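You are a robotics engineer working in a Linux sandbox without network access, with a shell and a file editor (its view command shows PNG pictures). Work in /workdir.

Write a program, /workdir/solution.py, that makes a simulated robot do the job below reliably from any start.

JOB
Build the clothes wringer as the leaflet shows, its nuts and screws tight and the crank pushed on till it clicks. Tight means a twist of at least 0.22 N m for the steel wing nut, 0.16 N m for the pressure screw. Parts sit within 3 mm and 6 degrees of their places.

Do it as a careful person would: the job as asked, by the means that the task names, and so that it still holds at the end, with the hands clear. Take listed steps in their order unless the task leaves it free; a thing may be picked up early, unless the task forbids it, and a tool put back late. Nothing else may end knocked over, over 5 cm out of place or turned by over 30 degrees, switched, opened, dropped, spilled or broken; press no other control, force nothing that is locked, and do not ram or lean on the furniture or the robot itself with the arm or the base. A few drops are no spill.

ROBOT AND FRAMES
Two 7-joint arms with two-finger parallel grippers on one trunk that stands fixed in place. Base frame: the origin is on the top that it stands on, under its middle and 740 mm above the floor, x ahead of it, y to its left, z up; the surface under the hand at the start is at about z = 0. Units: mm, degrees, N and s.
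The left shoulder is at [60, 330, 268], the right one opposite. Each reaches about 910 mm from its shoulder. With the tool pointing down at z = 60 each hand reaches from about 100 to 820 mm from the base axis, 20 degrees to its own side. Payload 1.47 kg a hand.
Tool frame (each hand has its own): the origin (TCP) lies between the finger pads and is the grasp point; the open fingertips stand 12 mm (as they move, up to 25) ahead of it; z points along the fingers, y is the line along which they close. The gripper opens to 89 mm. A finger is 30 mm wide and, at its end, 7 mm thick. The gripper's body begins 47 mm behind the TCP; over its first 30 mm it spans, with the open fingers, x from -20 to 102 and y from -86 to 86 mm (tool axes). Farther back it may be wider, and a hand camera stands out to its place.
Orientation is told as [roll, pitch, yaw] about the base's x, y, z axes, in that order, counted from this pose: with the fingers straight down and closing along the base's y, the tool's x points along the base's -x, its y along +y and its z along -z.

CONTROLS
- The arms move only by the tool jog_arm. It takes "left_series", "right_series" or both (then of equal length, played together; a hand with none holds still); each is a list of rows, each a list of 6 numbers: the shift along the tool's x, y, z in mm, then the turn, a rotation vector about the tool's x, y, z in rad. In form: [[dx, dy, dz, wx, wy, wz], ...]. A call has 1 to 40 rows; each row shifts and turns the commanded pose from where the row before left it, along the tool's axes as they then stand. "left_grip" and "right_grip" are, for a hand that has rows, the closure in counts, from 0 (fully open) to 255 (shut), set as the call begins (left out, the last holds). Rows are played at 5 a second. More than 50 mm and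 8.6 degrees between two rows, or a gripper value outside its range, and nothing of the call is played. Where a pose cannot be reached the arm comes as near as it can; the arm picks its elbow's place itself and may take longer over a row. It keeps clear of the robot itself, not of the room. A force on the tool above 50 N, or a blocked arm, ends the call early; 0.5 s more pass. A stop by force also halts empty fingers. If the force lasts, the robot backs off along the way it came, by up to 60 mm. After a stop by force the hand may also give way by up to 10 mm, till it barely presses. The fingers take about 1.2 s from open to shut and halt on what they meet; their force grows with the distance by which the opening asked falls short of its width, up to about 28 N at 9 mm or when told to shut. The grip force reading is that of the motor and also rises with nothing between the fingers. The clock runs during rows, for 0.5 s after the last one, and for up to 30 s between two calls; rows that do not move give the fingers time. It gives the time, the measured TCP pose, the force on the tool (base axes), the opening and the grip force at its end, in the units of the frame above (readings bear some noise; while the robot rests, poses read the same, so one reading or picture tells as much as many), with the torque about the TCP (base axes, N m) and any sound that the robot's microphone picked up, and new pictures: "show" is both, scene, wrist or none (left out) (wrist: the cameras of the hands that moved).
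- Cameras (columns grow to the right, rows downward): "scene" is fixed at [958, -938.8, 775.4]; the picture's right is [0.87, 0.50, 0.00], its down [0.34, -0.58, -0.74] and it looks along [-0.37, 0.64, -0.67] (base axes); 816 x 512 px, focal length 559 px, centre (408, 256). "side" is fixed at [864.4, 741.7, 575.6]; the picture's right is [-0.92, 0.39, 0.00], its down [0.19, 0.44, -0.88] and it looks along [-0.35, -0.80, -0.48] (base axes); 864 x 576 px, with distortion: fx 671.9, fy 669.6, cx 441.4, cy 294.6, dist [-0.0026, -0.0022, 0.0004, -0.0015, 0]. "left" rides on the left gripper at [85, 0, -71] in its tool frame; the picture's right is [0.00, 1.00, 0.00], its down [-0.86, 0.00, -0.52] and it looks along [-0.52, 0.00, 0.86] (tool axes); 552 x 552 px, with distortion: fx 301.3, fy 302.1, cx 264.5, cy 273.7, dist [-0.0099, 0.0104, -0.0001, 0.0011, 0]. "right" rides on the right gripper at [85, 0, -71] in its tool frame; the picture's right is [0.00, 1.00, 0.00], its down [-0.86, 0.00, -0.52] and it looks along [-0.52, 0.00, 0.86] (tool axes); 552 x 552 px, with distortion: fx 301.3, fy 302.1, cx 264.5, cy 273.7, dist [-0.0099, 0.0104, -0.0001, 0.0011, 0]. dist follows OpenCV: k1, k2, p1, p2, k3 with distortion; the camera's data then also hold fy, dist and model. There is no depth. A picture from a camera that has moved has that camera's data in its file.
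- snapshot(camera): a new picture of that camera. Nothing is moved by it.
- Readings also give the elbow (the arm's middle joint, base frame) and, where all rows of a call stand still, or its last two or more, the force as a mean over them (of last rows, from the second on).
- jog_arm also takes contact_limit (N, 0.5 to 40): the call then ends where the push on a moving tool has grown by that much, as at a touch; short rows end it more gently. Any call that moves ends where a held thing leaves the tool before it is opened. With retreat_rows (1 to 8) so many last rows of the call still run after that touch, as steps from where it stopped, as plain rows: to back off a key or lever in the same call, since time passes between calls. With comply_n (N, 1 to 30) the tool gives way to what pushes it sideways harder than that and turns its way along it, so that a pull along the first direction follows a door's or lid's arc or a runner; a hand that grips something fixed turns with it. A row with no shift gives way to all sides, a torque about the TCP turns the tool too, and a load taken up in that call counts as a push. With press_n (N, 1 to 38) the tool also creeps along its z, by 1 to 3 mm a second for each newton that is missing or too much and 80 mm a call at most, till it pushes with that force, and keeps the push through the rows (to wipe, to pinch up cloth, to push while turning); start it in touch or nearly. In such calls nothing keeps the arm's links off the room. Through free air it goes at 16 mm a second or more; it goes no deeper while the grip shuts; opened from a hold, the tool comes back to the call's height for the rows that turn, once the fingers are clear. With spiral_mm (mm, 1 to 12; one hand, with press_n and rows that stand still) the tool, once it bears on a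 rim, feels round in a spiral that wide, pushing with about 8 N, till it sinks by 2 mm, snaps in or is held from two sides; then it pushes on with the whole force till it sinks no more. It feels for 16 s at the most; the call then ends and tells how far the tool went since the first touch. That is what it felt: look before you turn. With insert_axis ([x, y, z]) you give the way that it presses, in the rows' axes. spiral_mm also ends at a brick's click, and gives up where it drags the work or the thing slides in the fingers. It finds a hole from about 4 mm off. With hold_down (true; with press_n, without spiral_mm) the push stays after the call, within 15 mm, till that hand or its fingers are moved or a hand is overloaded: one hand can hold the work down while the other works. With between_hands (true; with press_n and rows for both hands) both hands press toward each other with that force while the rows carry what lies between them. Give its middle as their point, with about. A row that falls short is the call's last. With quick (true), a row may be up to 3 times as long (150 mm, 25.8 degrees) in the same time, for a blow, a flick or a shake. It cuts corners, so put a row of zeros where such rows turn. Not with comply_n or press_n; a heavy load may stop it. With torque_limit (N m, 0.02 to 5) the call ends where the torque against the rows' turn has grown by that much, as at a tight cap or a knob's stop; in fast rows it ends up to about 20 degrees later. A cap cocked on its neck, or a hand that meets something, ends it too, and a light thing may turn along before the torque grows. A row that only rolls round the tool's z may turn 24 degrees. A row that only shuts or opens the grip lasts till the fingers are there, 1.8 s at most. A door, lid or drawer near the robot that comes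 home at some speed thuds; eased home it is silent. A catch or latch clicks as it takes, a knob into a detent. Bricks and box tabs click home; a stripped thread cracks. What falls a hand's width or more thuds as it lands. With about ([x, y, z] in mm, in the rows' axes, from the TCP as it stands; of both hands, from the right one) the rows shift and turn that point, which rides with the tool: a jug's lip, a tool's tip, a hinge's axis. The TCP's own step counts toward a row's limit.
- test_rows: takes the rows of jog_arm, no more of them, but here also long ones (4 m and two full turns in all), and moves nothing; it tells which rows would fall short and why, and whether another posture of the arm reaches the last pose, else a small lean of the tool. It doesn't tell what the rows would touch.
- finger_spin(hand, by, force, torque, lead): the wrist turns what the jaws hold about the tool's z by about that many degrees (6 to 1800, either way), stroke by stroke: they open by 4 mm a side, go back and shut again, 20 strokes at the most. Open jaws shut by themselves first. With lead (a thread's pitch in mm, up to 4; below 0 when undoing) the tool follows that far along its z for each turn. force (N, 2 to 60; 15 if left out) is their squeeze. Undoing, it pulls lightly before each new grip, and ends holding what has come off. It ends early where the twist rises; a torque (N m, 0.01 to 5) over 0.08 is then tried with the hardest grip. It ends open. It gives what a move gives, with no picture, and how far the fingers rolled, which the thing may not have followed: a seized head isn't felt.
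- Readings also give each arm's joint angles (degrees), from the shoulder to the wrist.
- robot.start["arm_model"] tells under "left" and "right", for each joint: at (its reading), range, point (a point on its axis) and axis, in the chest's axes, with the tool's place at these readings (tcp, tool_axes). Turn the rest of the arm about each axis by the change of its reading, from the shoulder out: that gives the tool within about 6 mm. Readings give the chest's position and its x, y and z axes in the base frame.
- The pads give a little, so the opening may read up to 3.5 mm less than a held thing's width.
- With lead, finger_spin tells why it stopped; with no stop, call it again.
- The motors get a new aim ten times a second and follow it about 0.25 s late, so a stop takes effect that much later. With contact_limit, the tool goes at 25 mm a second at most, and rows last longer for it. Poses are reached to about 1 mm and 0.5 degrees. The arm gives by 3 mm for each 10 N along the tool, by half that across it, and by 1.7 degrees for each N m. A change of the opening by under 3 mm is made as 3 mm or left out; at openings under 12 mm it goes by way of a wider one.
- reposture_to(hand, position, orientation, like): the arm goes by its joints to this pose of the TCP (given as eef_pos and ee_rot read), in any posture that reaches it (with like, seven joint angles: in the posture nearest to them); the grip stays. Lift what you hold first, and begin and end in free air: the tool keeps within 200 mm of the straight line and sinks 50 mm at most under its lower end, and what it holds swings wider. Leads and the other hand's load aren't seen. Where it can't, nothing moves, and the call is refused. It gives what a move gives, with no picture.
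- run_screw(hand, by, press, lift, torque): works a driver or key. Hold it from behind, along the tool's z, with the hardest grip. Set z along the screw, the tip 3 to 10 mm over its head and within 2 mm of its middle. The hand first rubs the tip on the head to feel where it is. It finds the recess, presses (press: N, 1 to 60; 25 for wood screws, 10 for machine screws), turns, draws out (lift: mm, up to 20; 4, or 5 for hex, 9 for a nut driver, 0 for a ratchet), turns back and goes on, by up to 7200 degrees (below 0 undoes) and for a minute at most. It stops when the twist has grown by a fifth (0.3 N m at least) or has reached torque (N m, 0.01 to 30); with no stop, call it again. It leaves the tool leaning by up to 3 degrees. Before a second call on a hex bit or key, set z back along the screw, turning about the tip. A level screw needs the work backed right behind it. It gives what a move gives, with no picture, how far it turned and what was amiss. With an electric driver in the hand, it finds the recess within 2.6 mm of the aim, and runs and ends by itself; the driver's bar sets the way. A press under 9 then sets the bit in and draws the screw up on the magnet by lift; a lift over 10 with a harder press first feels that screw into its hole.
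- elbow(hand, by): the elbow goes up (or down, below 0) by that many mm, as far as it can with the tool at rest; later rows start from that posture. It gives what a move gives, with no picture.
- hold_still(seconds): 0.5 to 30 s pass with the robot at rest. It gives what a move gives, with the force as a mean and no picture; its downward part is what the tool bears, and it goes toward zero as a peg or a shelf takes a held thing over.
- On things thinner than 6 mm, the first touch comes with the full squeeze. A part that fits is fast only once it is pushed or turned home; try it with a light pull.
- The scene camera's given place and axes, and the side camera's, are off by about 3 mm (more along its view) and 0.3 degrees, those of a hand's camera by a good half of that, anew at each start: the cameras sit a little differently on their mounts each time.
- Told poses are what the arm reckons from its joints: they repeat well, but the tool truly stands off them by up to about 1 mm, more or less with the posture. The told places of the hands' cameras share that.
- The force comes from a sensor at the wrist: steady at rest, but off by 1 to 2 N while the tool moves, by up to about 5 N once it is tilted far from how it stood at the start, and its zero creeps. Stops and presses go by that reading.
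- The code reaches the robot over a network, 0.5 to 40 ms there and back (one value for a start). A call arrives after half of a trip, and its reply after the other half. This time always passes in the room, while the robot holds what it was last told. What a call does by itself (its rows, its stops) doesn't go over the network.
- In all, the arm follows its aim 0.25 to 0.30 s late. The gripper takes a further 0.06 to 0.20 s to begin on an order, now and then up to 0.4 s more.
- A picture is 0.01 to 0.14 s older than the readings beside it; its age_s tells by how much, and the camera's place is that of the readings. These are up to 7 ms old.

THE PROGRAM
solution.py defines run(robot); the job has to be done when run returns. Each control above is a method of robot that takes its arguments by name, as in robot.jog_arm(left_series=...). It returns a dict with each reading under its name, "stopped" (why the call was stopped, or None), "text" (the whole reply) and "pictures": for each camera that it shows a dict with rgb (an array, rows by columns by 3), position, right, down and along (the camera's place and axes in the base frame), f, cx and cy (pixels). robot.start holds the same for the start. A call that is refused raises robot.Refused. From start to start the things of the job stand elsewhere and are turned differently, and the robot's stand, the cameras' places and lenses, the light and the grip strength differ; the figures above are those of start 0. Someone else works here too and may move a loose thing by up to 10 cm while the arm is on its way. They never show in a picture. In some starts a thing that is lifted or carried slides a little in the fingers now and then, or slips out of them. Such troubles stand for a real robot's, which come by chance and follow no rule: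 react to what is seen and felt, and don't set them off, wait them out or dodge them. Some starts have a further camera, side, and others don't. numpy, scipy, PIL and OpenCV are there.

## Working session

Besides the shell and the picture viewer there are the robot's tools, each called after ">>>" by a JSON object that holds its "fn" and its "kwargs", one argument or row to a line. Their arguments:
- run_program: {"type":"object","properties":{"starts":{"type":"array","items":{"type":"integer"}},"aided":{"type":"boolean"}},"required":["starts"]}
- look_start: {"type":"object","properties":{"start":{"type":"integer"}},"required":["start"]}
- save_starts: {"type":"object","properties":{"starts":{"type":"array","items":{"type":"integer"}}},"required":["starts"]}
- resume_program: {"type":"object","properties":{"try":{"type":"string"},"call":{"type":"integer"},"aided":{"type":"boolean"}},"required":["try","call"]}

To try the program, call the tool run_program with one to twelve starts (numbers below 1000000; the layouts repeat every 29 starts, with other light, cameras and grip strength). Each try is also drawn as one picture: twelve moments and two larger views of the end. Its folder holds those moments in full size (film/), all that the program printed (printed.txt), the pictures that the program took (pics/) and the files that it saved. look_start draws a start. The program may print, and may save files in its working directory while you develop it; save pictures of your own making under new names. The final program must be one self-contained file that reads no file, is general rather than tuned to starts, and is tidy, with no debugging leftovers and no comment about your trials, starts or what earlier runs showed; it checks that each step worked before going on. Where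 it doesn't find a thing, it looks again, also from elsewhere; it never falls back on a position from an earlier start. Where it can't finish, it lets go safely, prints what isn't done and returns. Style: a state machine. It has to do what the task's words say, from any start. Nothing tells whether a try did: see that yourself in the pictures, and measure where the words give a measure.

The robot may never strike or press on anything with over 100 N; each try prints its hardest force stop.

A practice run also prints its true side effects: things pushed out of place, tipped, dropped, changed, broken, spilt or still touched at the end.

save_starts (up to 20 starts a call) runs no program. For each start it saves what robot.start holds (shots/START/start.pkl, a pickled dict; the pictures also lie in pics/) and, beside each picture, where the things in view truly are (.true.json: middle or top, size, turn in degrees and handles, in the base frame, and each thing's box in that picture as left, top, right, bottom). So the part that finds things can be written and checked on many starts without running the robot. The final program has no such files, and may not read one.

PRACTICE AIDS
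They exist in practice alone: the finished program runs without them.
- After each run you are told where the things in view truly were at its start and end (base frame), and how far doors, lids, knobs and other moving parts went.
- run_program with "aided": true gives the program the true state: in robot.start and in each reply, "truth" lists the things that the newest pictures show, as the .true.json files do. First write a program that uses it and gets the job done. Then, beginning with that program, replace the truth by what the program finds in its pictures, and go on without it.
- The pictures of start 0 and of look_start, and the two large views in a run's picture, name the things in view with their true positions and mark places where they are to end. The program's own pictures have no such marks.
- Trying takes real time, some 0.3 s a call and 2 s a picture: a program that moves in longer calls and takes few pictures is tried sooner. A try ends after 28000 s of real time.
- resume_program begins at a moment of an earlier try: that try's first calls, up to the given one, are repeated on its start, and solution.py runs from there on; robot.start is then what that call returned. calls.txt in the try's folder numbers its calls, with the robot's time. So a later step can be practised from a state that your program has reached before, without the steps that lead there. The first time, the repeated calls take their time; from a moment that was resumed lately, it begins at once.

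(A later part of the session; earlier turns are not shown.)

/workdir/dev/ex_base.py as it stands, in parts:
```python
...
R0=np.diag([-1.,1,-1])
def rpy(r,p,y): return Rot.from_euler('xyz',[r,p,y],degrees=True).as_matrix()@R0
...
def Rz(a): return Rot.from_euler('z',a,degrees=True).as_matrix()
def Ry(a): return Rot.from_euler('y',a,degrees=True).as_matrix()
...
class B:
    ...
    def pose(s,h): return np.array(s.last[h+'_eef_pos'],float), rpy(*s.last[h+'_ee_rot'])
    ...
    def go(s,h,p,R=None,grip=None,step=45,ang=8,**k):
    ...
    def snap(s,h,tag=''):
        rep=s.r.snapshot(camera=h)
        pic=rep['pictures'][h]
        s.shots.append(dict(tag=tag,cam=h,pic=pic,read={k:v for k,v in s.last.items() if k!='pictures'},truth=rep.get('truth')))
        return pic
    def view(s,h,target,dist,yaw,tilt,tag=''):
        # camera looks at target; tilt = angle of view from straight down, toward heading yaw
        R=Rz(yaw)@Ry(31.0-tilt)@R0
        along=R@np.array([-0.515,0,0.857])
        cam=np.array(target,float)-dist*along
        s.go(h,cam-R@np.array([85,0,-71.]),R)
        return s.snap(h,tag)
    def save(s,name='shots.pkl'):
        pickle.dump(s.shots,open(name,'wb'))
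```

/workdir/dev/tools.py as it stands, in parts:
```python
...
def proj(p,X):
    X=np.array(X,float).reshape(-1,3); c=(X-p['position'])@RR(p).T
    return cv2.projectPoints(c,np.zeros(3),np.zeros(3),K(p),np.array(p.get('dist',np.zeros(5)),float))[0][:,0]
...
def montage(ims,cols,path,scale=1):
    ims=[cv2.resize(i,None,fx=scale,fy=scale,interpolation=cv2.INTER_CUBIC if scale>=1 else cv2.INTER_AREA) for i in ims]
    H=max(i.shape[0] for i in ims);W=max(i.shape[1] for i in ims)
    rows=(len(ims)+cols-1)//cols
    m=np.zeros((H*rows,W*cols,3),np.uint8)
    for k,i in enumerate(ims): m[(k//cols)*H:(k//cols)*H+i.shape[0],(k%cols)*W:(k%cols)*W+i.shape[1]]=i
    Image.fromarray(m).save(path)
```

View /workdir/pics/m.png

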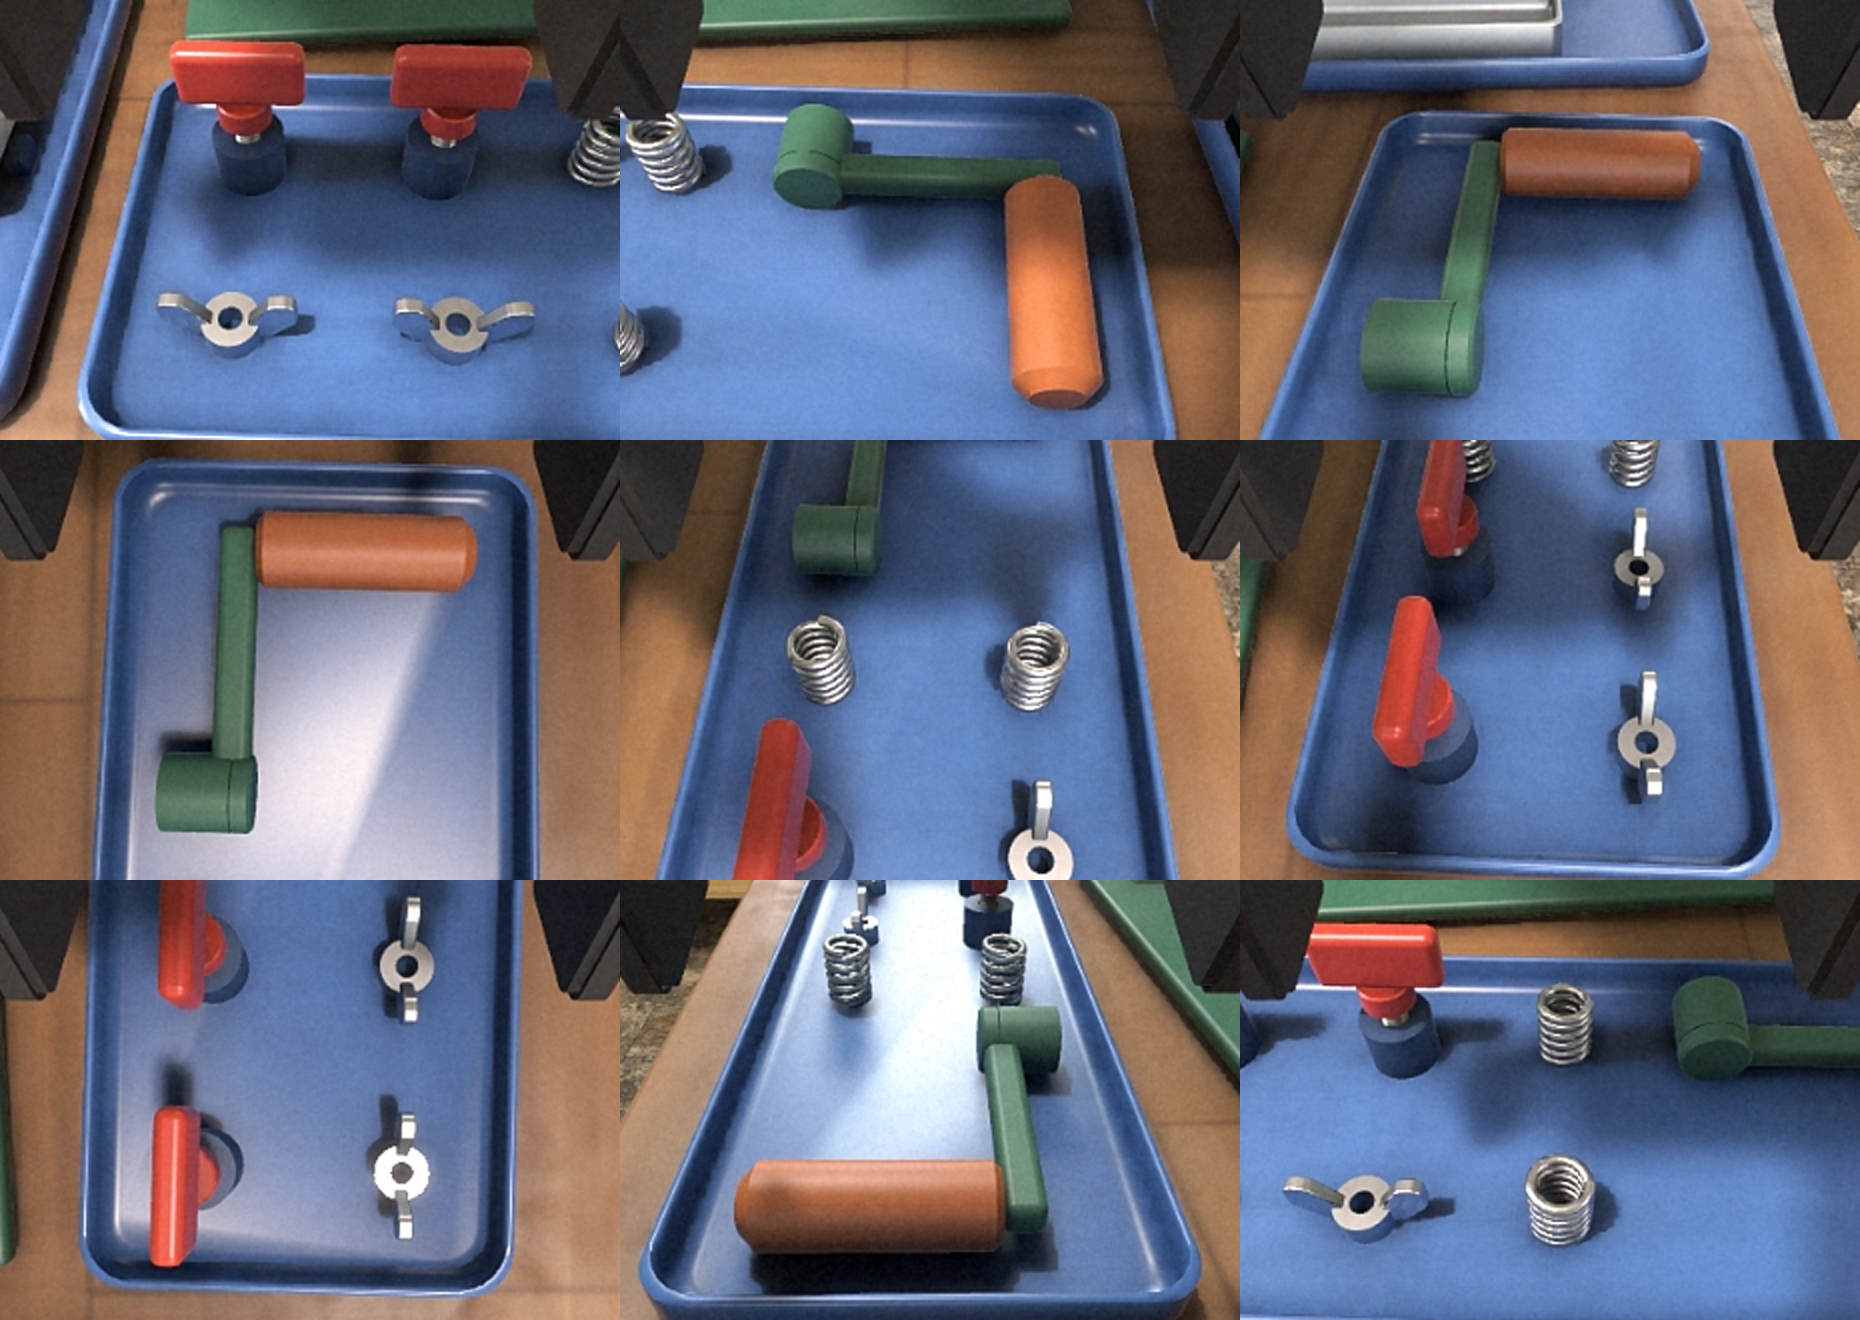

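View /workdir/pics/m2.png

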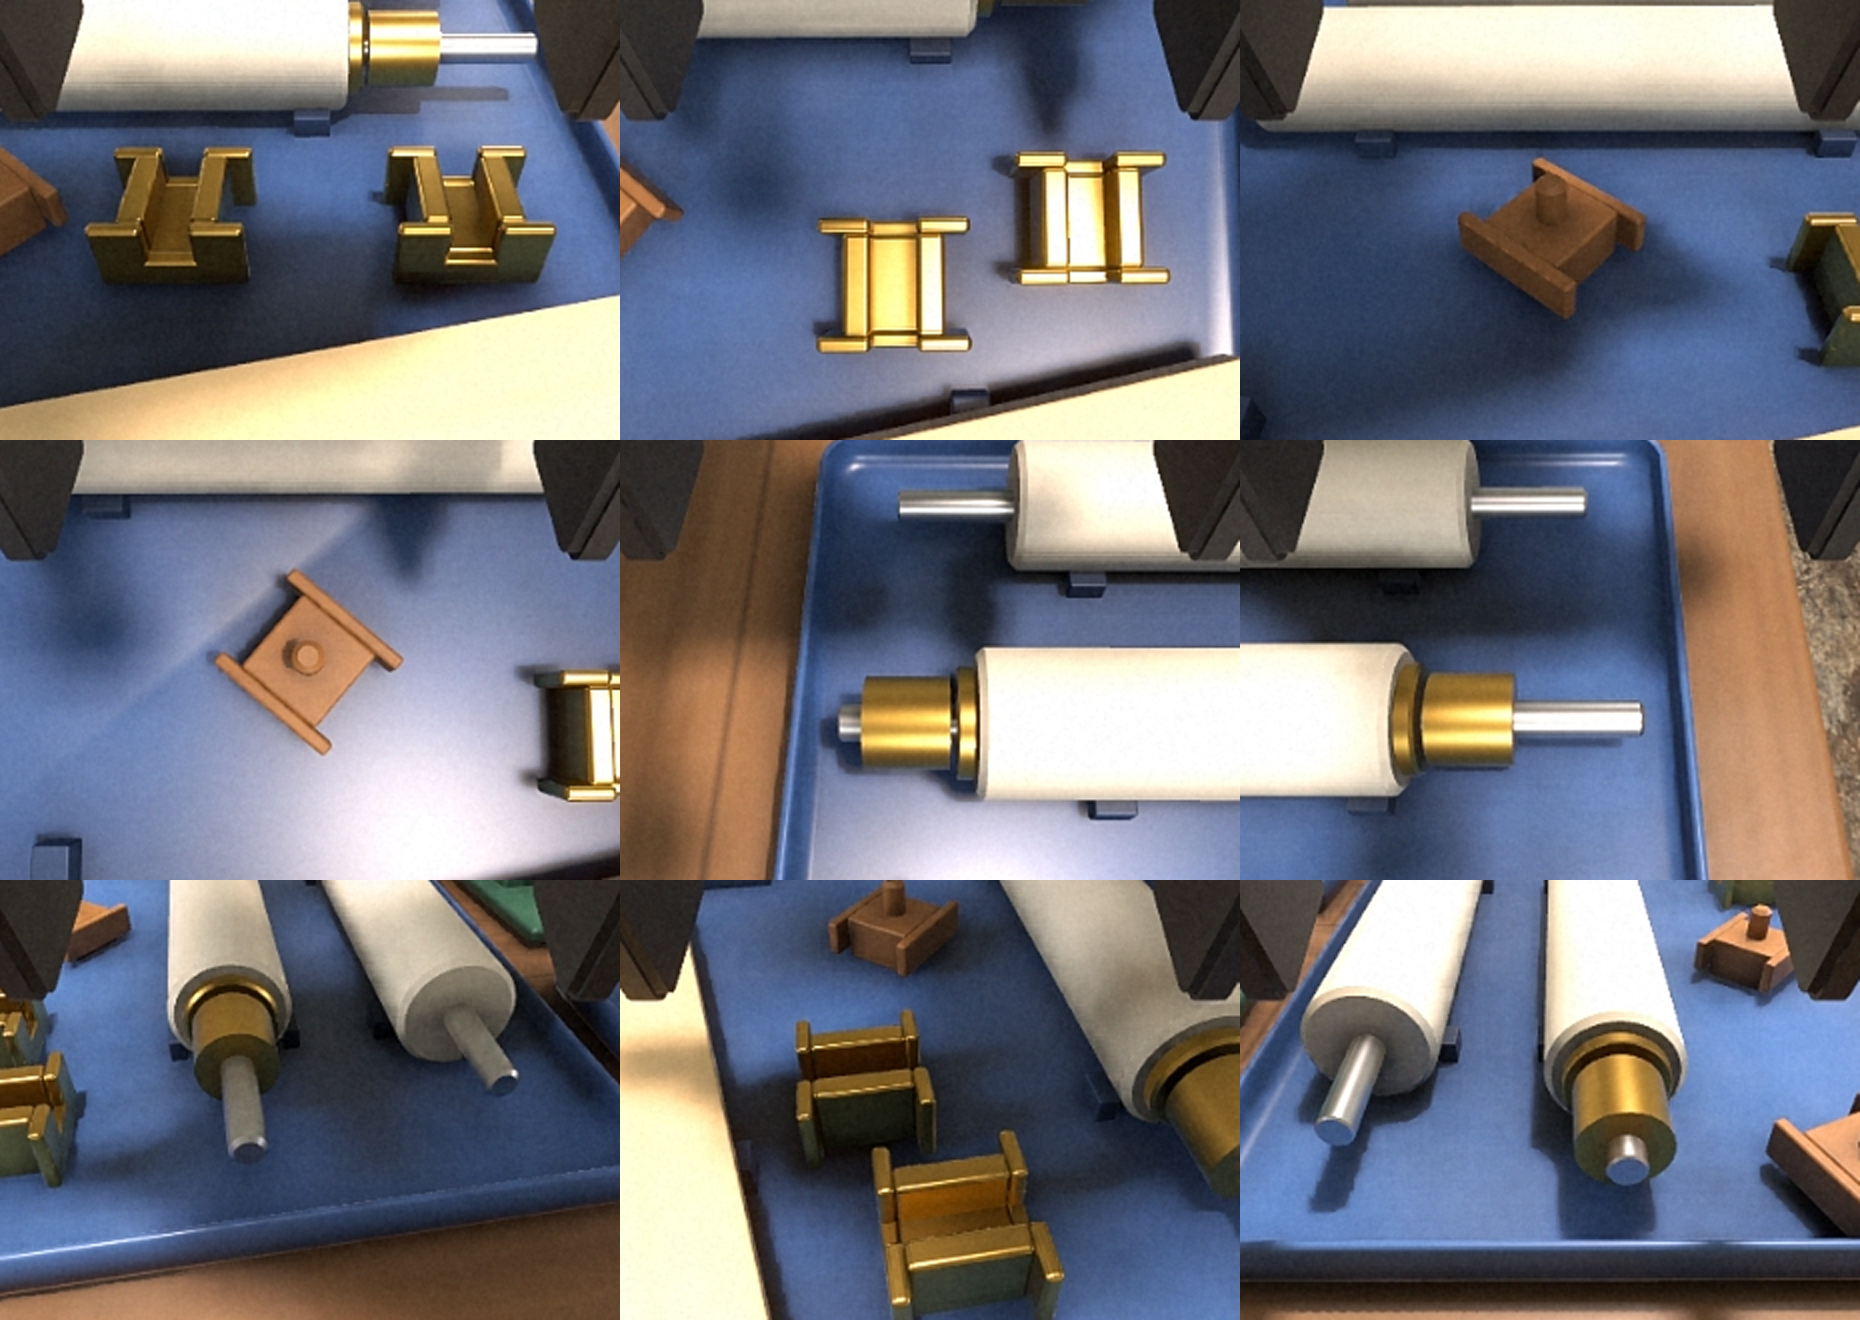

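```bash
cd /workdir/dev; python3 -c "
from tools import *
S=pickle.load(open('../runs/005_start0/shots.pkl','rb'))
ims=[s['pic']['rgb'][::-1,::-1].copy()[90:] for s in S]
montage([ims[i] for i in (33,34,35,36,37,38)],3,'../pics/m.png',1.15)
"
```

```text
(no output)
```

View /workdir/pics/m.png

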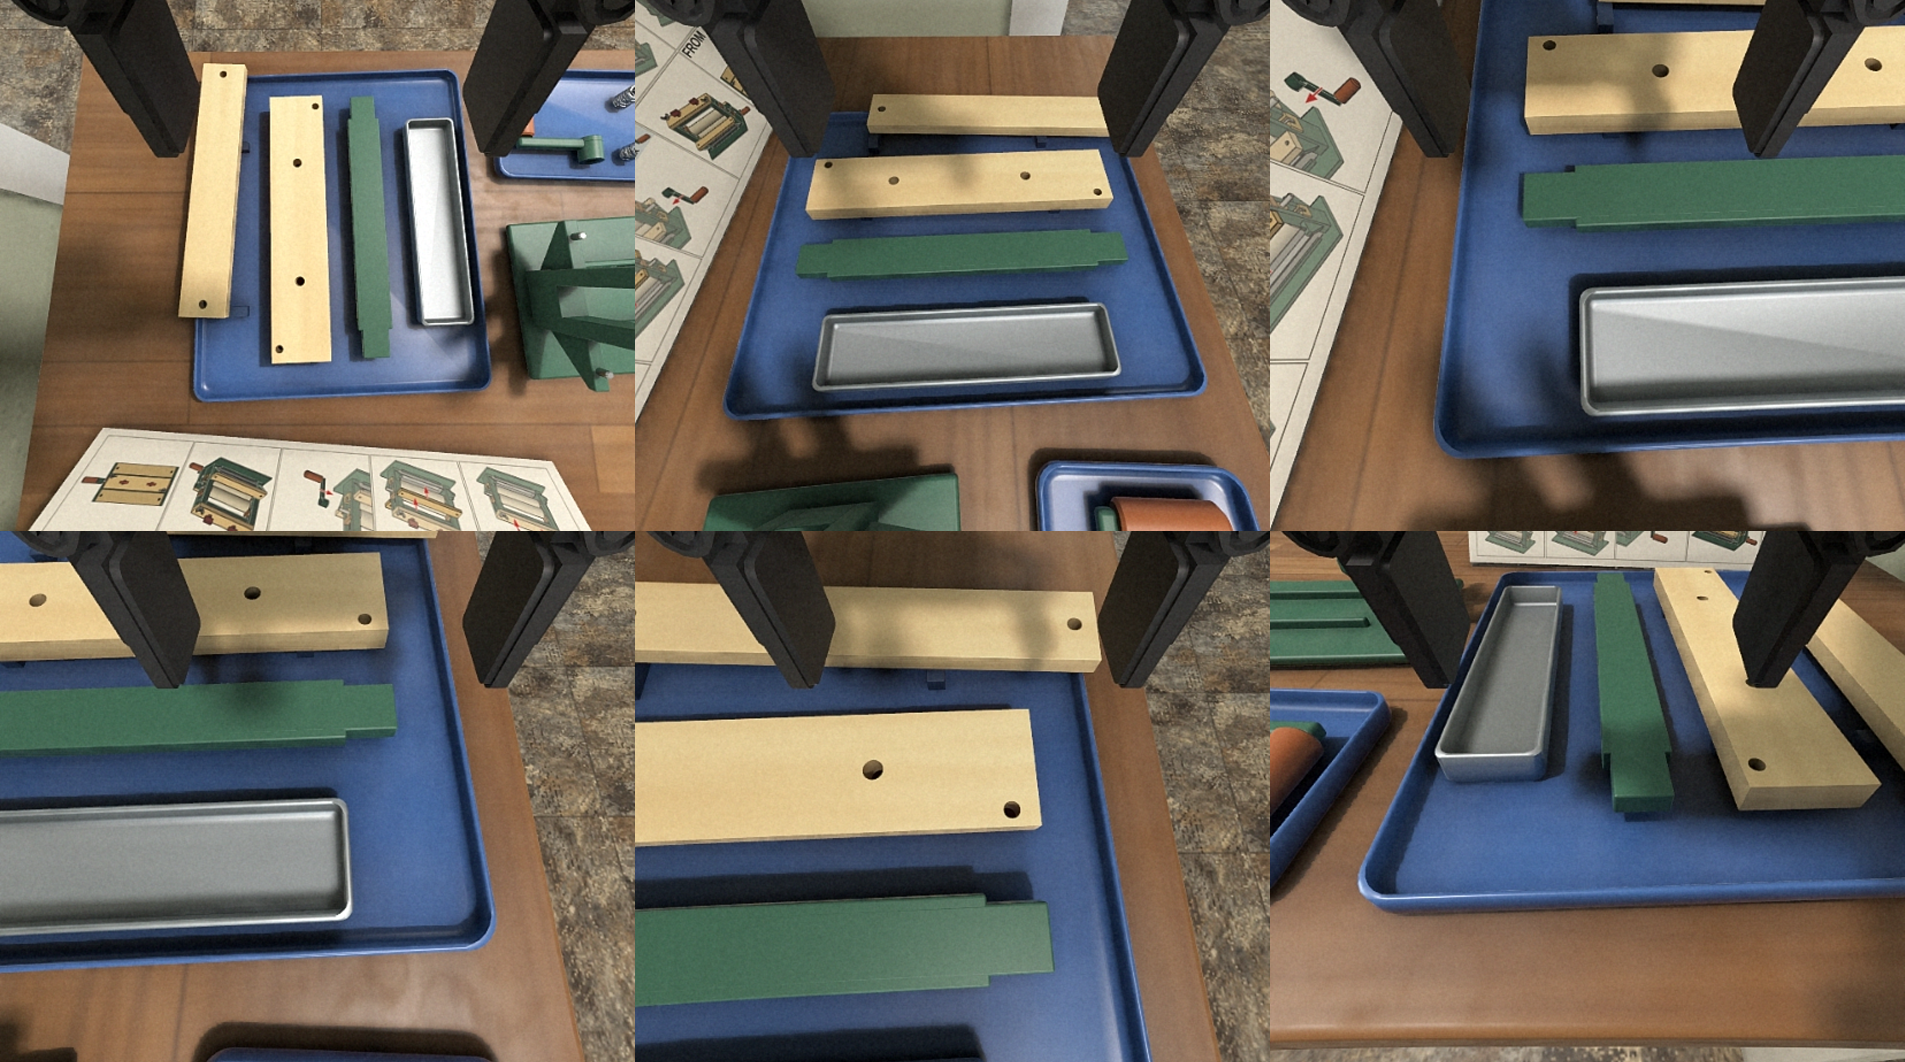

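```bash
cd /workdir; cat > dev/ex1.py <<'E'
def run(robot):
    b=B(robot)
    T=np.array([480,-330,330.])
    b.go('left',[480,100,400],rpy(0,0,120))
    b.go('left',[480,100,400],rpy(0,0,270))
    b.go('right',T,rpy(0,0,90))
    def grip(h,g):
        b.last=robot.jog_arm(**{h+'_series':[[0]*6]*3,h+'_grip':g}); print(g,b.last[h+'_grip_width'],b.last['t'],b.last[h+'_grip_force'])
    grip('left',0)
    b.view('left',T+[0,0,70],330,270,85,'front_open')
    for g in (128,160,200,255):
        grip('right',g); b.snap('left','front%d'%g)
    b.go('right',T,rpy(0,0,180)); b.snap('left','side255')
    grip('right',128); b.snap('left','side128')
    b.go('right',T,rpy(0,0,270)); b.snap('left','back128')
    b.go('right',T+[0,0,0],Rz(90)@Ry(0)@R0)
    b.go('right',T+[0,0,0],Rz(90)@Ry(-50)@R0); b.snap('left','under128')
    for g in (0,30,60,90,120,150,180,210,230,245,255):
        grip('right',g); b.snap('right','own%d'%g)
    b.save()
E
cat dev/ex_base.py dev/ex1.py > solution.py
```

```text
(no output)
```

>>> {"fn": "run_program", "kwargs": {
  "starts": [0],
  "aided": true
}}

```text
start 0: the program ran to its end; ended at 54 s after 45 calls; force stops 0; side effects: none; picture: runs/006_start0/film.png
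truly, at the start (base frame, mm): wringer frame middle [462.0, -173.0, 104.0], turned 94.0 degrees; drip pan middle [535.0, 45.0, 14.0], turned -178.0 degrees; plain roller middle [525.0, -376.0, 24.0], turned 90.0 degrees; crank roller middle [525.0, -448.0, 24.0], turned 90.0 degrees; brass bearing middle [640.0, -515.0, 14.0], turned 90.0 degrees; saddle block middle [508.0, -512.0, 18.0], turned -130.0 degrees; coil spring middle [605.0, -167.0, 16.0], turned 88.0 degrees; feed board middle [553.0, -598.0, 21.0], turned 12.0 degrees; brass bearing middle [565.0, -515.0, 14.0], turned 90.0 degrees; saddle block middle [387.0, -511.0, 18.0], turned 114.0 degrees; coil spring middle [665.0, -169.0, 16.0], turned 88.0 degrees; feed board middle [569.0, 269.0, 22.0], turned 178.0 degrees; pressure bar middle [532.0, 114.0, 20.0], turned -178.0 degrees; top beam middle [530.0, 183.0, 22.0], turned -178.0 degrees; steel wing nut middle [661.0, -281.0, 14.0], turned 88.0 degrees; pressure screw middle [603.0, -279.0, 29.0], turned 88.0 degrees
truly, at the end (base frame, mm): wringer frame middle [462.0, -173.0, 104.0], turned 94.0 degrees; drip pan middle [535.0, 45.0, 14.0], turned -178.0 degrees; plain roller middle [525.0, -376.0, 24.0], turned 90.0 degrees; crank roller middle [525.0, -448.0, 24.0], turned 90.0 degrees; brass bearing middle [640.0, -515.0, 14.0], turned 90.0 degrees; saddle block middle [508.0, -512.0, 18.0], turned -130.0 degrees; coil spring middle [605.0, -167.0, 16.0], turned 88.0 degrees; feed board middle [553.0, -598.0, 21.0], turned 12.0 degrees; brass bearing middle [565.0, -515.0, 14.0], turned 90.0 degrees; saddle block middle [387.0, -511.0, 18.0], turned 114.0 degrees; coil spring middle [665.0, -169.0, 16.0], turned 88.0 degrees; feed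 board middle [569.0, 269.0, 22.0], turned 178.0 degrees; pressure bar middle [532.0, 114.0, 20.0], turned -178.0 degrees; top beam middle [530.0, 183.0, 22.0], turned -178.0 degrees; steel wing nut middle [661.0, -281.0, 14.0], turned 88.0 degrees; pressure screw middle [603.0, -279.0, 29.0], turned 88.0 degrees
left go [480. 100. 400.] [  0.   0. 120.] err [ 0.2  0.  -0.3] 0.28 stop None J [21.3, 1.9, 7.6, 86.6, -0.3, 91.4, -31.1] F [0.0, 0.1, 0.0] w 88.8 t 3.6
left go [480. 100. 400.] [  0.   0. -90.] err [-0.1 -0.1 -0.5] 0.41 stop None J [22.7, 2.4, 6.2, 85.8, -0.2, 92.2, 118.9] F [0.1, -0.1, 0.3] w 88.8 t 8.0
right go [ 480. -330.  330.] [ 0.  0. 90.] err [-0.4  0.2 -0.5] 0.28 stop None J [-43.2, -14.9, 37.8, 112.2, 9.0, 80.0, 82.1] F [-0.4, 0.4, 0.0] w 88.8 t 11.0
0 88.8 12.2 0.0
left go [ 480.  -108.7  455.8] [  0. -54. -90.] err [0.3 0.3 1. ] 0.22 stop None J [23.9, 2.3, 9.7, 95.9, 52.1, 57.9, 104.1] F [-0.3, -0.3, -0.3] w 88.8 t 14.2
128 44.0 16.2 0.0
160 33.2 18.2 0.0
200 19.2 19.8 0.1
255 0.0 21.4 21.8
right go [ 480. -330.  330.] [  0.   0. 180.] err [0.2 0.4 0.6] 0.5 stop None J [-32.3, -13.2, 28.5, 112.2, 6.6, 79.6, -6.1] F [-0.3, 0.0, -0.1] w 0.0 t 24.5
128 44.4 26.5 0.2
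right go [ 480. -330.  330.] [  0.   0. -90.] err [ 0.1 -0.3  0.3] 0.14 stop None J [-20.9, -12.2, 18.6, 112.4, 3.8, 79.2, -93.4] F [-0.5, 0.6, -0.3] w 44.4 t 29.5
right go [ 480. -330.  330.] [ 0.  0. 90.] err [-1.2 -1.1  0.5] 31.8 stop None J [142.8, -99.6, -26.0, 103.1, -85.1, 154.1, -175.3] F [-0.2, 0.3, -0.1] w 44.4 t 35.2
right go [ 480. -330.  330.] [  0. -50.  90.] err [ 0.  -0.3 -0.3] 58.45 stop None J [144.6, -100.5, -24.4, 103.0, -86.7, 155.7, -175.3] F [-0.6, 0.2, 0.1] w 44.4 t 36.8
0 88.8 38.8 0.1
30 78.8 40.2 0.0
60 68.0 41.6 0.0
90 58.0 43.3 0.0
120 46.8 44.7 0.1
150 36.8 46.3 0.0
180 26.0 47.9 0.0
210 16.0 49.3 0.1
230 7.6 50.7 0.2
245 3.2 52.4 0.0
255 0.0 53.6 22.4
```

```bash
cd /workdir/dev; python3 -c "
from tools import *
S=pickle.load(open('../runs/006_start0/shots.pkl','rb'))
print([(i,s['tag']) for i,s in enumerate(S)])
out=[]
for i in (0,1,2,4,6,7):
    s=S[i];p=s['pic'];im=cv2.resize(p['rgb'],None,fx=2.5,fy=2.5,interpolation=cv2.INTER_CUBIC)
    T=np.array(s['read']['right_eef_pos'])
    for g in range(-100,101,20):
        for a,b in (((g,0,-40),(g,0,200)),):
            u=(proj(p,T+np.array([a,b]))+.5)*2.5; cv2.line(im,tuple(u[0].astype(int)),tuple(u[1].astype(int)),(255,0,0) if g else (255,255,0),1)
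    for g in range(-40,201,20):
        u=(proj(p,T+np.array([(-100,0,g),(100,0,g)]))+.5)*2.5; cv2.line(im,tuple(u[0].astype(int)),tuple(u[1].astype(int)),(0,255,0) if g%100 else (255,255,0),1)
    out.append(im[380:1030,370:970][::-1,::-1].copy())
montage(out,3,'../pics/m.png',1)
"
```

```text
[(0, 'front_open'), (1, 'front128'), (2, 'front160'), (3, 'front200'), (4, 'front255'), (5, 'side255'), (6, 'side128'), (7, 'back128'), (8, 'under128'), (9, 'own0'), (10, 'own30'), (11, 'own60'), (12, 'own90'), (13, 'own120'), (14, 'own150'), (15, 'own180'), (16, 'own210'), (17, 'own230'), (18, 'own245'), (19, 'own255')]
```

View /workdir/pics/m.png

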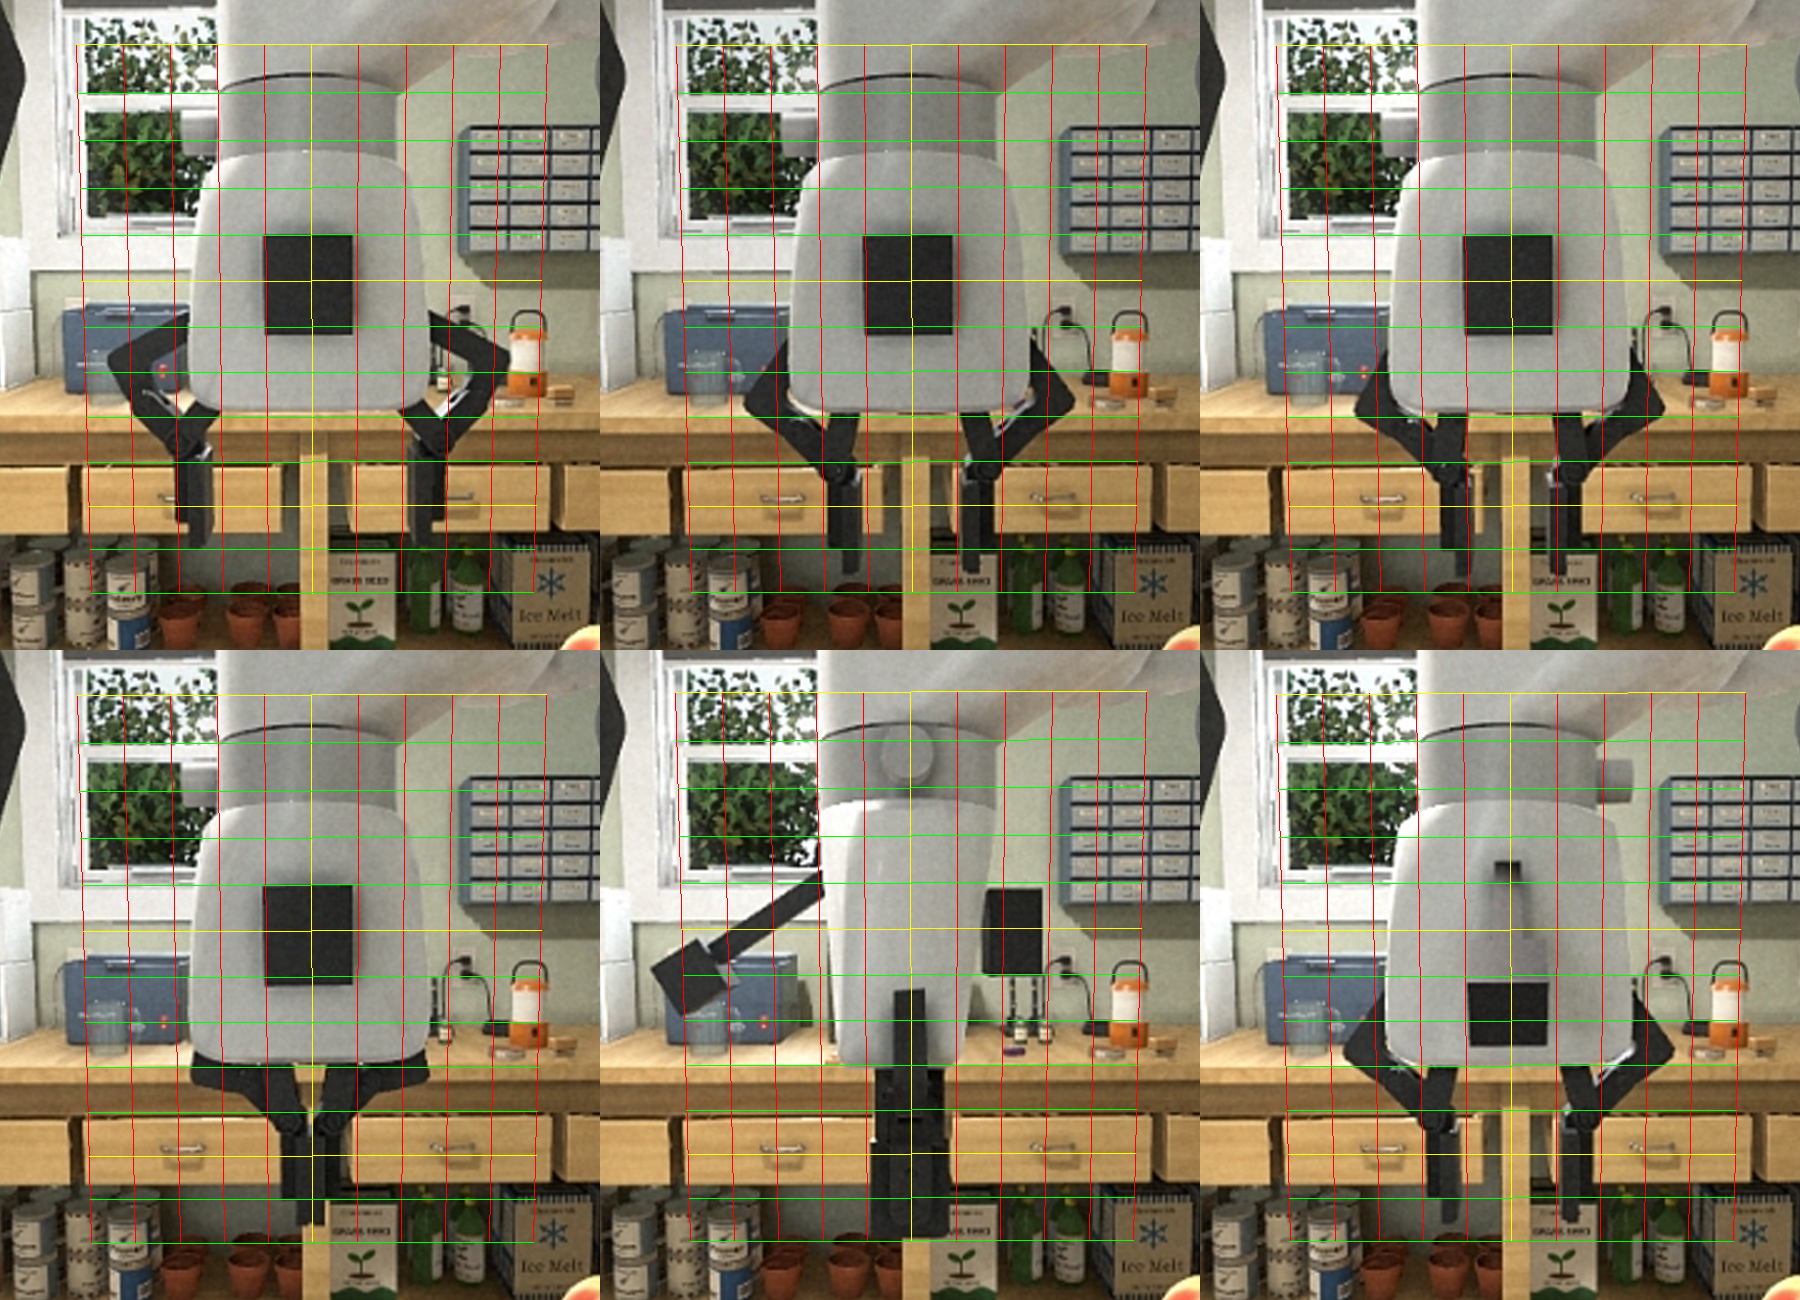

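```bash
cd /workdir; cat > dev/ex1.py <<'E'
def run(robot):
    b=B(robot); h='right'
    pc,Rc=b.pose(h)
    def rep(tag):
        q,Rq=b.pose(h)
        print(tag,'err',np.round(q-pc,1),np.round(np.degrees(Rot.from_matrix(Rq@Rc.T).as_rotvec()),2),'t',b.last['t'],b.last['stopped'])
    def mv(p,R,extra=0,tag=''):
        nonlocal pc,Rc
        rows=b.rows(pc,Rc,np.array(p,float),R)+[[0]*6]*extra
        b.last=robot.jog_arm(right_series=rows); pc=np.array(p,float);Rc=R; rep(tag+' n=%d'%len(rows))
    def still(n=1):
        b.last=robot.jog_arm(right_series=[[0]*6]*n); rep('still')
    R=rpy(0,0,90)
    mv([450,-300,300],R); still(); still(); 
    b.last=robot.hold_still(seconds=2); rep('hold')
    for i in range(6): mv(pc+[0.3,0,0],R,tag='+0.3x')
    for i in range(6): mv(pc+[-0.3,0,0],R,tag='-0.3x')
    for i in range(4): mv(pc+[0,0,-10],R,tag='-10z')
    for i in range(4): mv(pc+[0,0,10],R,tag='+10z')
    for i in range(4): mv(pc,Rz(.2)@Rc,tag='+.2yaw')
    for i in range(4): mv(pc,Rz(-.2)@Rc,tag='-.2yaw')
    for i in range(3):
        mv([550,-500,200],rpy(0,0,20),2,'far'); still()
        mv([450,-300,300],R,2,'back'); still()
    print(robot.test_rows(right_series=[[0,0,0,0,0,2.5]])['text'])
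    print(b.last['text'])
    print(b.last.keys())
E
cat dev/ex_base.py dev/ex1.py > solution.py; cd dev; python3 -c "
from tools import *
from ex_base import *
S=pickle.load(open('../runs/005_start0/shots.pkl','rb'))
for s in S[::4]:
    h=s['cam'];p=s['pic'];r=s['read'];R=rpy(*r[h+'_ee_rot'])
    print(h,np.round(R.T@(p['position']-r[h+'_eef_pos']),2),np.round(R.T@p['along'],4),np.round(R.T@p['right'],4))
"
```

```text
right [ 85.57   0.19 -70.98] [-0.5174  0.0013  0.8557] [ 1.0e-04  1.0e+00 -1.5e-03]
right [ 85.52   0.28 -70.89] [-0.5166  0.0025  0.8563] [ 2.0e-04  1.0e+00 -2.9e-03]
right [ 84.95   0.5  -71.01] [-5.188e-01 -1.000e-04  8.548e-01] [3.e-04 1.e+00 3.e-04]
right [ 84.7   -0.25 -70.79] [-5.177e-01 -5.000e-04  8.556e-01] [6.0000e-04 1.0001e+00 8.0000e-04]
right [ 84.81  -0.26 -71.2 ] [-0.5165 -0.0009  0.8562] [3.0e-04 1.0e+00 1.3e-03]
right [ 84.77   0.32 -70.79] [-0.519   0.      0.8547] [0.e+00 1.e+00 2.e-04]
right [ 84.91   0.54 -70.82] [-5.188e-01  8.000e-04  8.550e-01] [ 5.e-04  1.e+00 -6.e-04]
right [ 84.54   0.19 -70.87] [-5.181e-01 -6.000e-04  8.553e-01] [4.e-04 1.e+00 9.e-04]
right [ 85.76   0.38 -71.1 ] [-5.171e-01  8.000e-04  8.560e-01] [ 3.e-04  1.e+00 -8.e-04]
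left [ 85.03  -0.21 -71.13] [-5.188e-01 -2.000e-04  8.549e-01] [9.e-04 1.e+00 7.e-04]
left [ 85.17   0.43 -71.36] [-5.153e-01  1.000e-04  8.570e-01] [ 3.000e-04  9.999e-01 -0.000e+00]
```

>>> {"fn": "run_program", "kwargs": {
  "starts": [0]
}}

```text
start 0: the program ran to its end; ended at 51 s after 45 calls; force stops 0; side effects: none; picture: runs/007_start0/film.png
truly, at the start (base frame, mm): wringer frame middle [462.0, -173.0, 104.0], turned 94.0 degrees; drip pan middle [535.0, 45.0, 14.0], turned -178.0 degrees; plain roller middle [525.0, -376.0, 24.0], turned 90.0 degrees; crank roller middle [525.0, -448.0, 24.0], turned 90.0 degrees; brass bearing middle [640.0, -515.0, 14.0], turned 90.0 degrees; saddle block middle [508.0, -512.0, 18.0], turned -130.0 degrees; coil spring middle [605.0, -167.0, 16.0], turned 88.0 degrees; feed board middle [553.0, -598.0, 21.0], turned 12.0 degrees; brass bearing middle [565.0, -515.0, 14.0], turned 90.0 degrees; saddle block middle [387.0, -511.0, 18.0], turned 114.0 degrees; coil spring middle [665.0, -169.0, 16.0], turned 88.0 degrees; feed board middle [569.0, 269.0, 22.0], turned 178.0 degrees; pressure bar middle [532.0, 114.0, 20.0], turned -178.0 degrees; top beam middle [530.0, 183.0, 22.0], turned -178.0 degrees; steel wing nut middle [661.0, -281.0, 14.0], turned 88.0 degrees; pressure screw middle [603.0, -279.0, 29.0], turned 88.0 degrees
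truly, at the end (base frame, mm): wringer frame middle [462.0, -173.0, 104.0], turned 94.0 degrees; drip pan middle [535.0, 45.0, 14.0], turned -178.0 degrees; plain roller middle [525.0, -376.0, 24.0], turned 90.0 degrees; crank roller middle [525.0, -448.0, 24.0], turned 90.0 degrees; brass bearing middle [640.0, -515.0, 14.0], turned 90.0 degrees; saddle block middle [508.0, -512.0, 18.0], turned -130.0 degrees; coil spring middle [605.0, -167.0, 16.0], turned 88.0 degrees; feed board middle [553.0, -598.0, 21.0], turned 12.0 degrees; brass bearing middle [565.0, -515.0, 14.0], turned 90.0 degrees; saddle block middle [387.0, -511.0, 18.0], turned 114.0 degrees; coil spring middle [665.0, -169.0, 16.0], turned 88.0 degrees; feed board middle [569.0, 269.0, 22.0], turned 178.0 degrees; pressure bar middle [532.0, 114.0, 20.0], turned -178.0 degrees; top beam middle [530.0, 183.0, 22.0], turned -178.0 degrees; steel wing nut middle [661.0, -281.0, 14.0], turned 88.0 degrees; pressure screw middle [603.0, -279.0, 29.0], turned 88.0 degrees
.2 -0.2] [0.  0.  0.1] t 22.9 None
+.2yaw n=1 err [-0.3 -0.2 -0.4] [ 0.   0.  -0.1] t 23.6 None
+.2yaw n=1 err [-0.4 -0.1 -0.3] [0.  0.  0.2] t 24.4 None
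+.2yaw n=1 err [-0.4 -0.2 -0.5] [0. 0. 0.] t 25.2 None
+.2yaw n=1 err [-0.4 -0.2 -0.4] [ 0.   0.  -0.2] t 26.0 None
-.2yaw n=1 err [-0.4 -0.2 -0.4] [0. 0. 0.] t 26.8 None
-.2yaw n=1 err [-0.4 -0.2 -0.4] [0.  0.  0.2] t 27.6 None
-.2yaw n=1 err [-0.3 -0.2  0.4] [ 0.   0.  -0.1] t 28.4 None
-.2yaw n=1 err [-0.3 -0.2  0.4] [0.  0.  0.1] t 29.1 None
far n=11 err [ 0.1  0.  -0.2] [-0.16  0.15  0.  ] t 31.9 None
still err [ 0.   0.2 -0.1] [-0.16  0.15  0.  ] t 32.7 None
back n=11 err [-0.4 -0.1  0. ] [-0.1 -0.3 -0.2] t 35.5 None
still err [-0.3 -0.2  0. ] [-0.1 -0.3 -0.2] t 36.3 None
far n=11 err [ 0.2  0.1 -0.1] [-0.26  0.12  0.1 ] t 39.1 None
still err [0.  0.2 0. ] [-0.26  0.12  0.1 ] t 39.9 None
back n=11 err [-0.3  0.2  0.2] [-0.  -0.3  0. ] t 42.6 None
still err [-0.2  0.   0.1] [-0.  -0.2 -0.1] t 43.4 None
far n=11 err [-0.2  0.  -0.4] [0.09 0.03 0.1 ] t 46.2 None
still err [-0.3  0.2 -0.3] [0.06 0.13 0.1 ] t 47.0 None
back n=11 err [-0.1 -0.5 -0.3] [ 0.2 -0.1 -0. ] t 49.8 None
still err [-0.6  0.3 -0.2] [ 0.2 -0.1 -0.1] t 50.6 None
every row is in reach
t: 50.6
left_eef_pos: [463.3, 12.5, 335.5]
left_ee_rot: [0.0, 0.1, 0.1]
left_ft_force: [0.0, -0.1, 0.1]
left_mean force: [-0.14, -0.06, 0.07]
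left_wrist_torque: [0.02, -0.01, 0.0]
left_grip_width: 88.8
left_grip_force: 0.1
left_joint angles: [24.5, 7.2, 14.9, 90.9, -1.8, 82.2, -140.4]
left_elbow: [134.0, 281.9, 552.0]
right_eef_pos: [449.4, -299.7, 299.8]
right_ee_rot: [-0.1, -0.2, 89.9]
right_ft_force: [-0.5, 0.9, 0.0]
right_mean force: [-0.63, 0.87, -0.1]
right_wrist_torque: [-0.13, -0.08, 0.0]
right_grip_width: 88.8
right_grip_force: 0.1
right_joint angles: [-43.7, -23.6, 40.2, 122.2, 15.7, 76.7, 80.4]
right_elbow: [25.0, -250.0, 553.0]
right joints allow a turn about the tool's z of: [140.0, -270.0]
chest position: [-0.2, 0.0, 267.9]
chest axes: [[1.0, 0.0, 0.0], [0.0, 1.0, 0.0], [0.0, 0.0, 1.0]]
dict_keys(['stopped', 'text', 't', 'left_eef_pos', 'left_ee_rot', 'left_ft_force', 'left_mean force', 'left_wrist_torque', 'left_grip_width', 'left_grip_force', 'left_joint angles', 'left_elbow', 'right_eef_pos', 'right_ee_rot', 'right_ft_force', 'right_mean force', 'right_wrist_torque', 'right_grip_width', 'right_grip_force', 'right_joint angles', 'right_elbow', "right joints allow a turn about the tool's z of", 'chest position', 'chest axes', 'pictures'])
```

```bash
cd /workdir; cat $(ls -d runs/*|tail -1)/printed.txt
```

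```text
 n=12 err [-0.2  0.1 -0.1] [-0.   0.1  0.1] t 3.1 None
still err [-0.5 -0.3 -0.3] [0.  0.  0.1] t 3.9 None
still err [-0.4 -0.4 -0.3] [0.  0.  0.1] t 4.6 None
hold err [-0.4 -0.3 -0.3] [0.  0.  0.1] t 7.2 None
+0.3x n=1 err [ 0.2 -0.1 -0.4] [0.  0.  0.1] t 7.9 None
+0.3x n=1 err [-0.1 -0.1 -0.4] [0.  0.  0.1] t 8.7 None
+0.3x n=1 err [-0.4 -0.1 -0.4] [0.  0.  0.1] t 9.5 None
+0.3x n=1 err [-0.7 -0.1 -0.4] [0.  0.  0.1] t 10.3 None
+0.3x n=1 err [ 0.1 -0.2 -0.4] [0.  0.  0.1] t 11.1 None
+0.3x n=1 err [-0.2 -0.2 -0.3] [0.  0.  0.1] t 11.9 None
-0.3x n=1 err [ 0.1 -0.2 -0.4] [0.  0.  0.1] t 12.6 None
-0.3x n=1 err [ 0.4 -0.2 -0.3] [0.  0.  0.1] t 13.4 None
-0.3x n=1 err [-0.6  0.2 -0.2] [0.  0.  0.1] t 14.2 None
-0.3x n=1 err [-0.3  0.2 -0.3] [0.  0.  0.1] t 15.0 None
-0.3x n=1 err [ 0.   0.2 -0.3] [0.  0.  0.1] t 15.8 None
-0.3x n=1 err [ 0.3  0.2 -0.3] [0.  0.  0.1] t 16.6 None
-10z n=1 err [-0.4 -0.5 -0.2] [-0.   0.1  0.1] t 17.4 None
-10z n=1 err [-0.6  0.5 -0.1] [0.  0.  0.1] t 18.1 None
-10z n=1 err [-0.4  0.5  0. ] [0.  0.  0.1] t 18.9 None
-10z n=1 err [ 0.3 -0.2  0.3] [0.  0.  0.1] t 19.7 None
+10z n=1 err [ 0.2 -0.2  0.1] [0.  0.  0.1] t 20.5 None
+10z n=1 err [ 0.  -0.3  0.1] [0.  0.  0.1] t 21.3 None
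+10z n=1 err [ 0.1 -0.4  0.5] [0.  0.  0.1] t 22.1 None
+10z n=1 err [-0.5 -0.2 -0.2] [0.  0.  0.1] t 22.9 None
+.2yaw n=1 err [-0.3 -0.2 -0.4] [ 0.   0.  -0.1] t 23.6 None
+.2yaw n=1 err [-0.4 -0.1 -0.3] [0.  0.  0.2] t 24.4 None
+.2yaw n=1 err [-0.4 -0.2 -0.5] [0. 0. 0.] t 25.2 None
+.2yaw n=1 err [-0.4 -0.2 -0.4] [ 0.   0.  -0.2] t 26.0 None
-.2yaw n=1 err [-0.4 -0.2 -0.4] [0. 0. 0.] t 26.8 None
-.2yaw n=1 err [-0.4 -0.2 -0.4] [0.  0.  0.2] t 27.6 None
-.2yaw n=1 err [-0.3 -0.2  0.4] [ 0.   0.  -0.1] t 28.4 None
-.2yaw n=1 err [-0.3 -0.2  0.4] [0.  0.  0.1] t 29.1 None
far n=11 err [ 0.1  0.  -0.2] [-0.16  0.15  0.  ] t 31.9 None
still err [ 0.   0.2 -0.1] [-0.16  0.15  0.  ] t 32.7 None
back n=11 err [-0.4 -0.1  0. ] [-0.1 -0.3 -0.2] t 35.5 None
still err [-0.3 -0.2  0. ] [-0.1 -0.3 -0.2] t 36.3 None
far n=11 err [ 0.2  0.1 -0.1] [-0.26  0.12  0.1 ] t 39.1 None
still err [0.  0.2 0. ] [-0.26  0.12  0.1 ] t 39.9 None
back n=11 err [-0.3  0.2  0.2] [-0.  -0.3  0. ] t 42.6 None
still err [-0.2  0.   0.1] [-0.  -0.2 -0.1] t 43.4 None
far n=11 err [-0.2  0.  -0.4] [0.09 0.03 0.1 ] t 46.2 None
still err [-0.3  0.2 -0.3] [0.06 0.13 0.1 ] t 47.0 None
back n=11 err [-0.1 -0.5 -0.3] [ 0.2 -0.1 -0. ] t 49.8 None
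still err [-0.6  0.3 -0.2] [ 0.2 -0.1 -0.1] t 50.6 None
every row is in reach
t: 50.6
left_eef_pos: [463.3, 12.5, 335.5]
left_ee_rot: [0.0, 0.1, 0.1]
left_ft_force: [0.0, -0.1, 0.1]
left_mean force: [-0.14, -0.06, 0.07]
left_wrist_torque: [0.02, -0.01, 0.0]
left_grip_width: 88.8
left_grip_force: 0.1
left_joint angles: [24.5, 7.2, 14.9, 90.9, -1.8, 82.2, -140.4]
left_elbow: [134.0, 281.9, 552.0]
right_eef_pos: [449.4, -299.7, 299.8]
right_ee_rot: [-0.1, -0.2, 89.9]
right_ft_force: [-0.5, 0.9, 0.0]
right_mean force: [-0.63, 0.87, -0.1]
right_wrist_torque: [-0.13, -0.08, 0.0]
right_grip_width: 88.8
right_grip_force: 0.1
right_joint angles: [-43.7, -23.6, 40.2, 122.2, 15.7, 76.7, 80.4]
right_elbow: [25.0, -250.0, 553.0]
right joints allow a turn about the tool's z of: [140.0, -270.0]
chest position: [-0.2, 0.0, 267.9]
chest axes: [[1.0, 0.0, 0.0], [0.0, 1.0, 0.0], [0.0, 0.0, 1.0]]
dict_keys(['stopped', 'text', 't', 'left_eef_pos', 'left_ee_rot', 'left_ft_force', 'left_mean force', 'left_wrist_torque', 'left_grip_width', 'left_grip_force', 'left_joint angles', 'left_elbow', 'right_eef_pos', 'right_ee_rot', 'right_ft_force', 'right_mean force', 'right_wrist_torque', 'right_grip_width', 'right_grip_force', 'right_joint angles', 'right_elbow', "right joints allow a turn about the tool's z of", 'chest position', 'chest axes', 'pictures'])
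```

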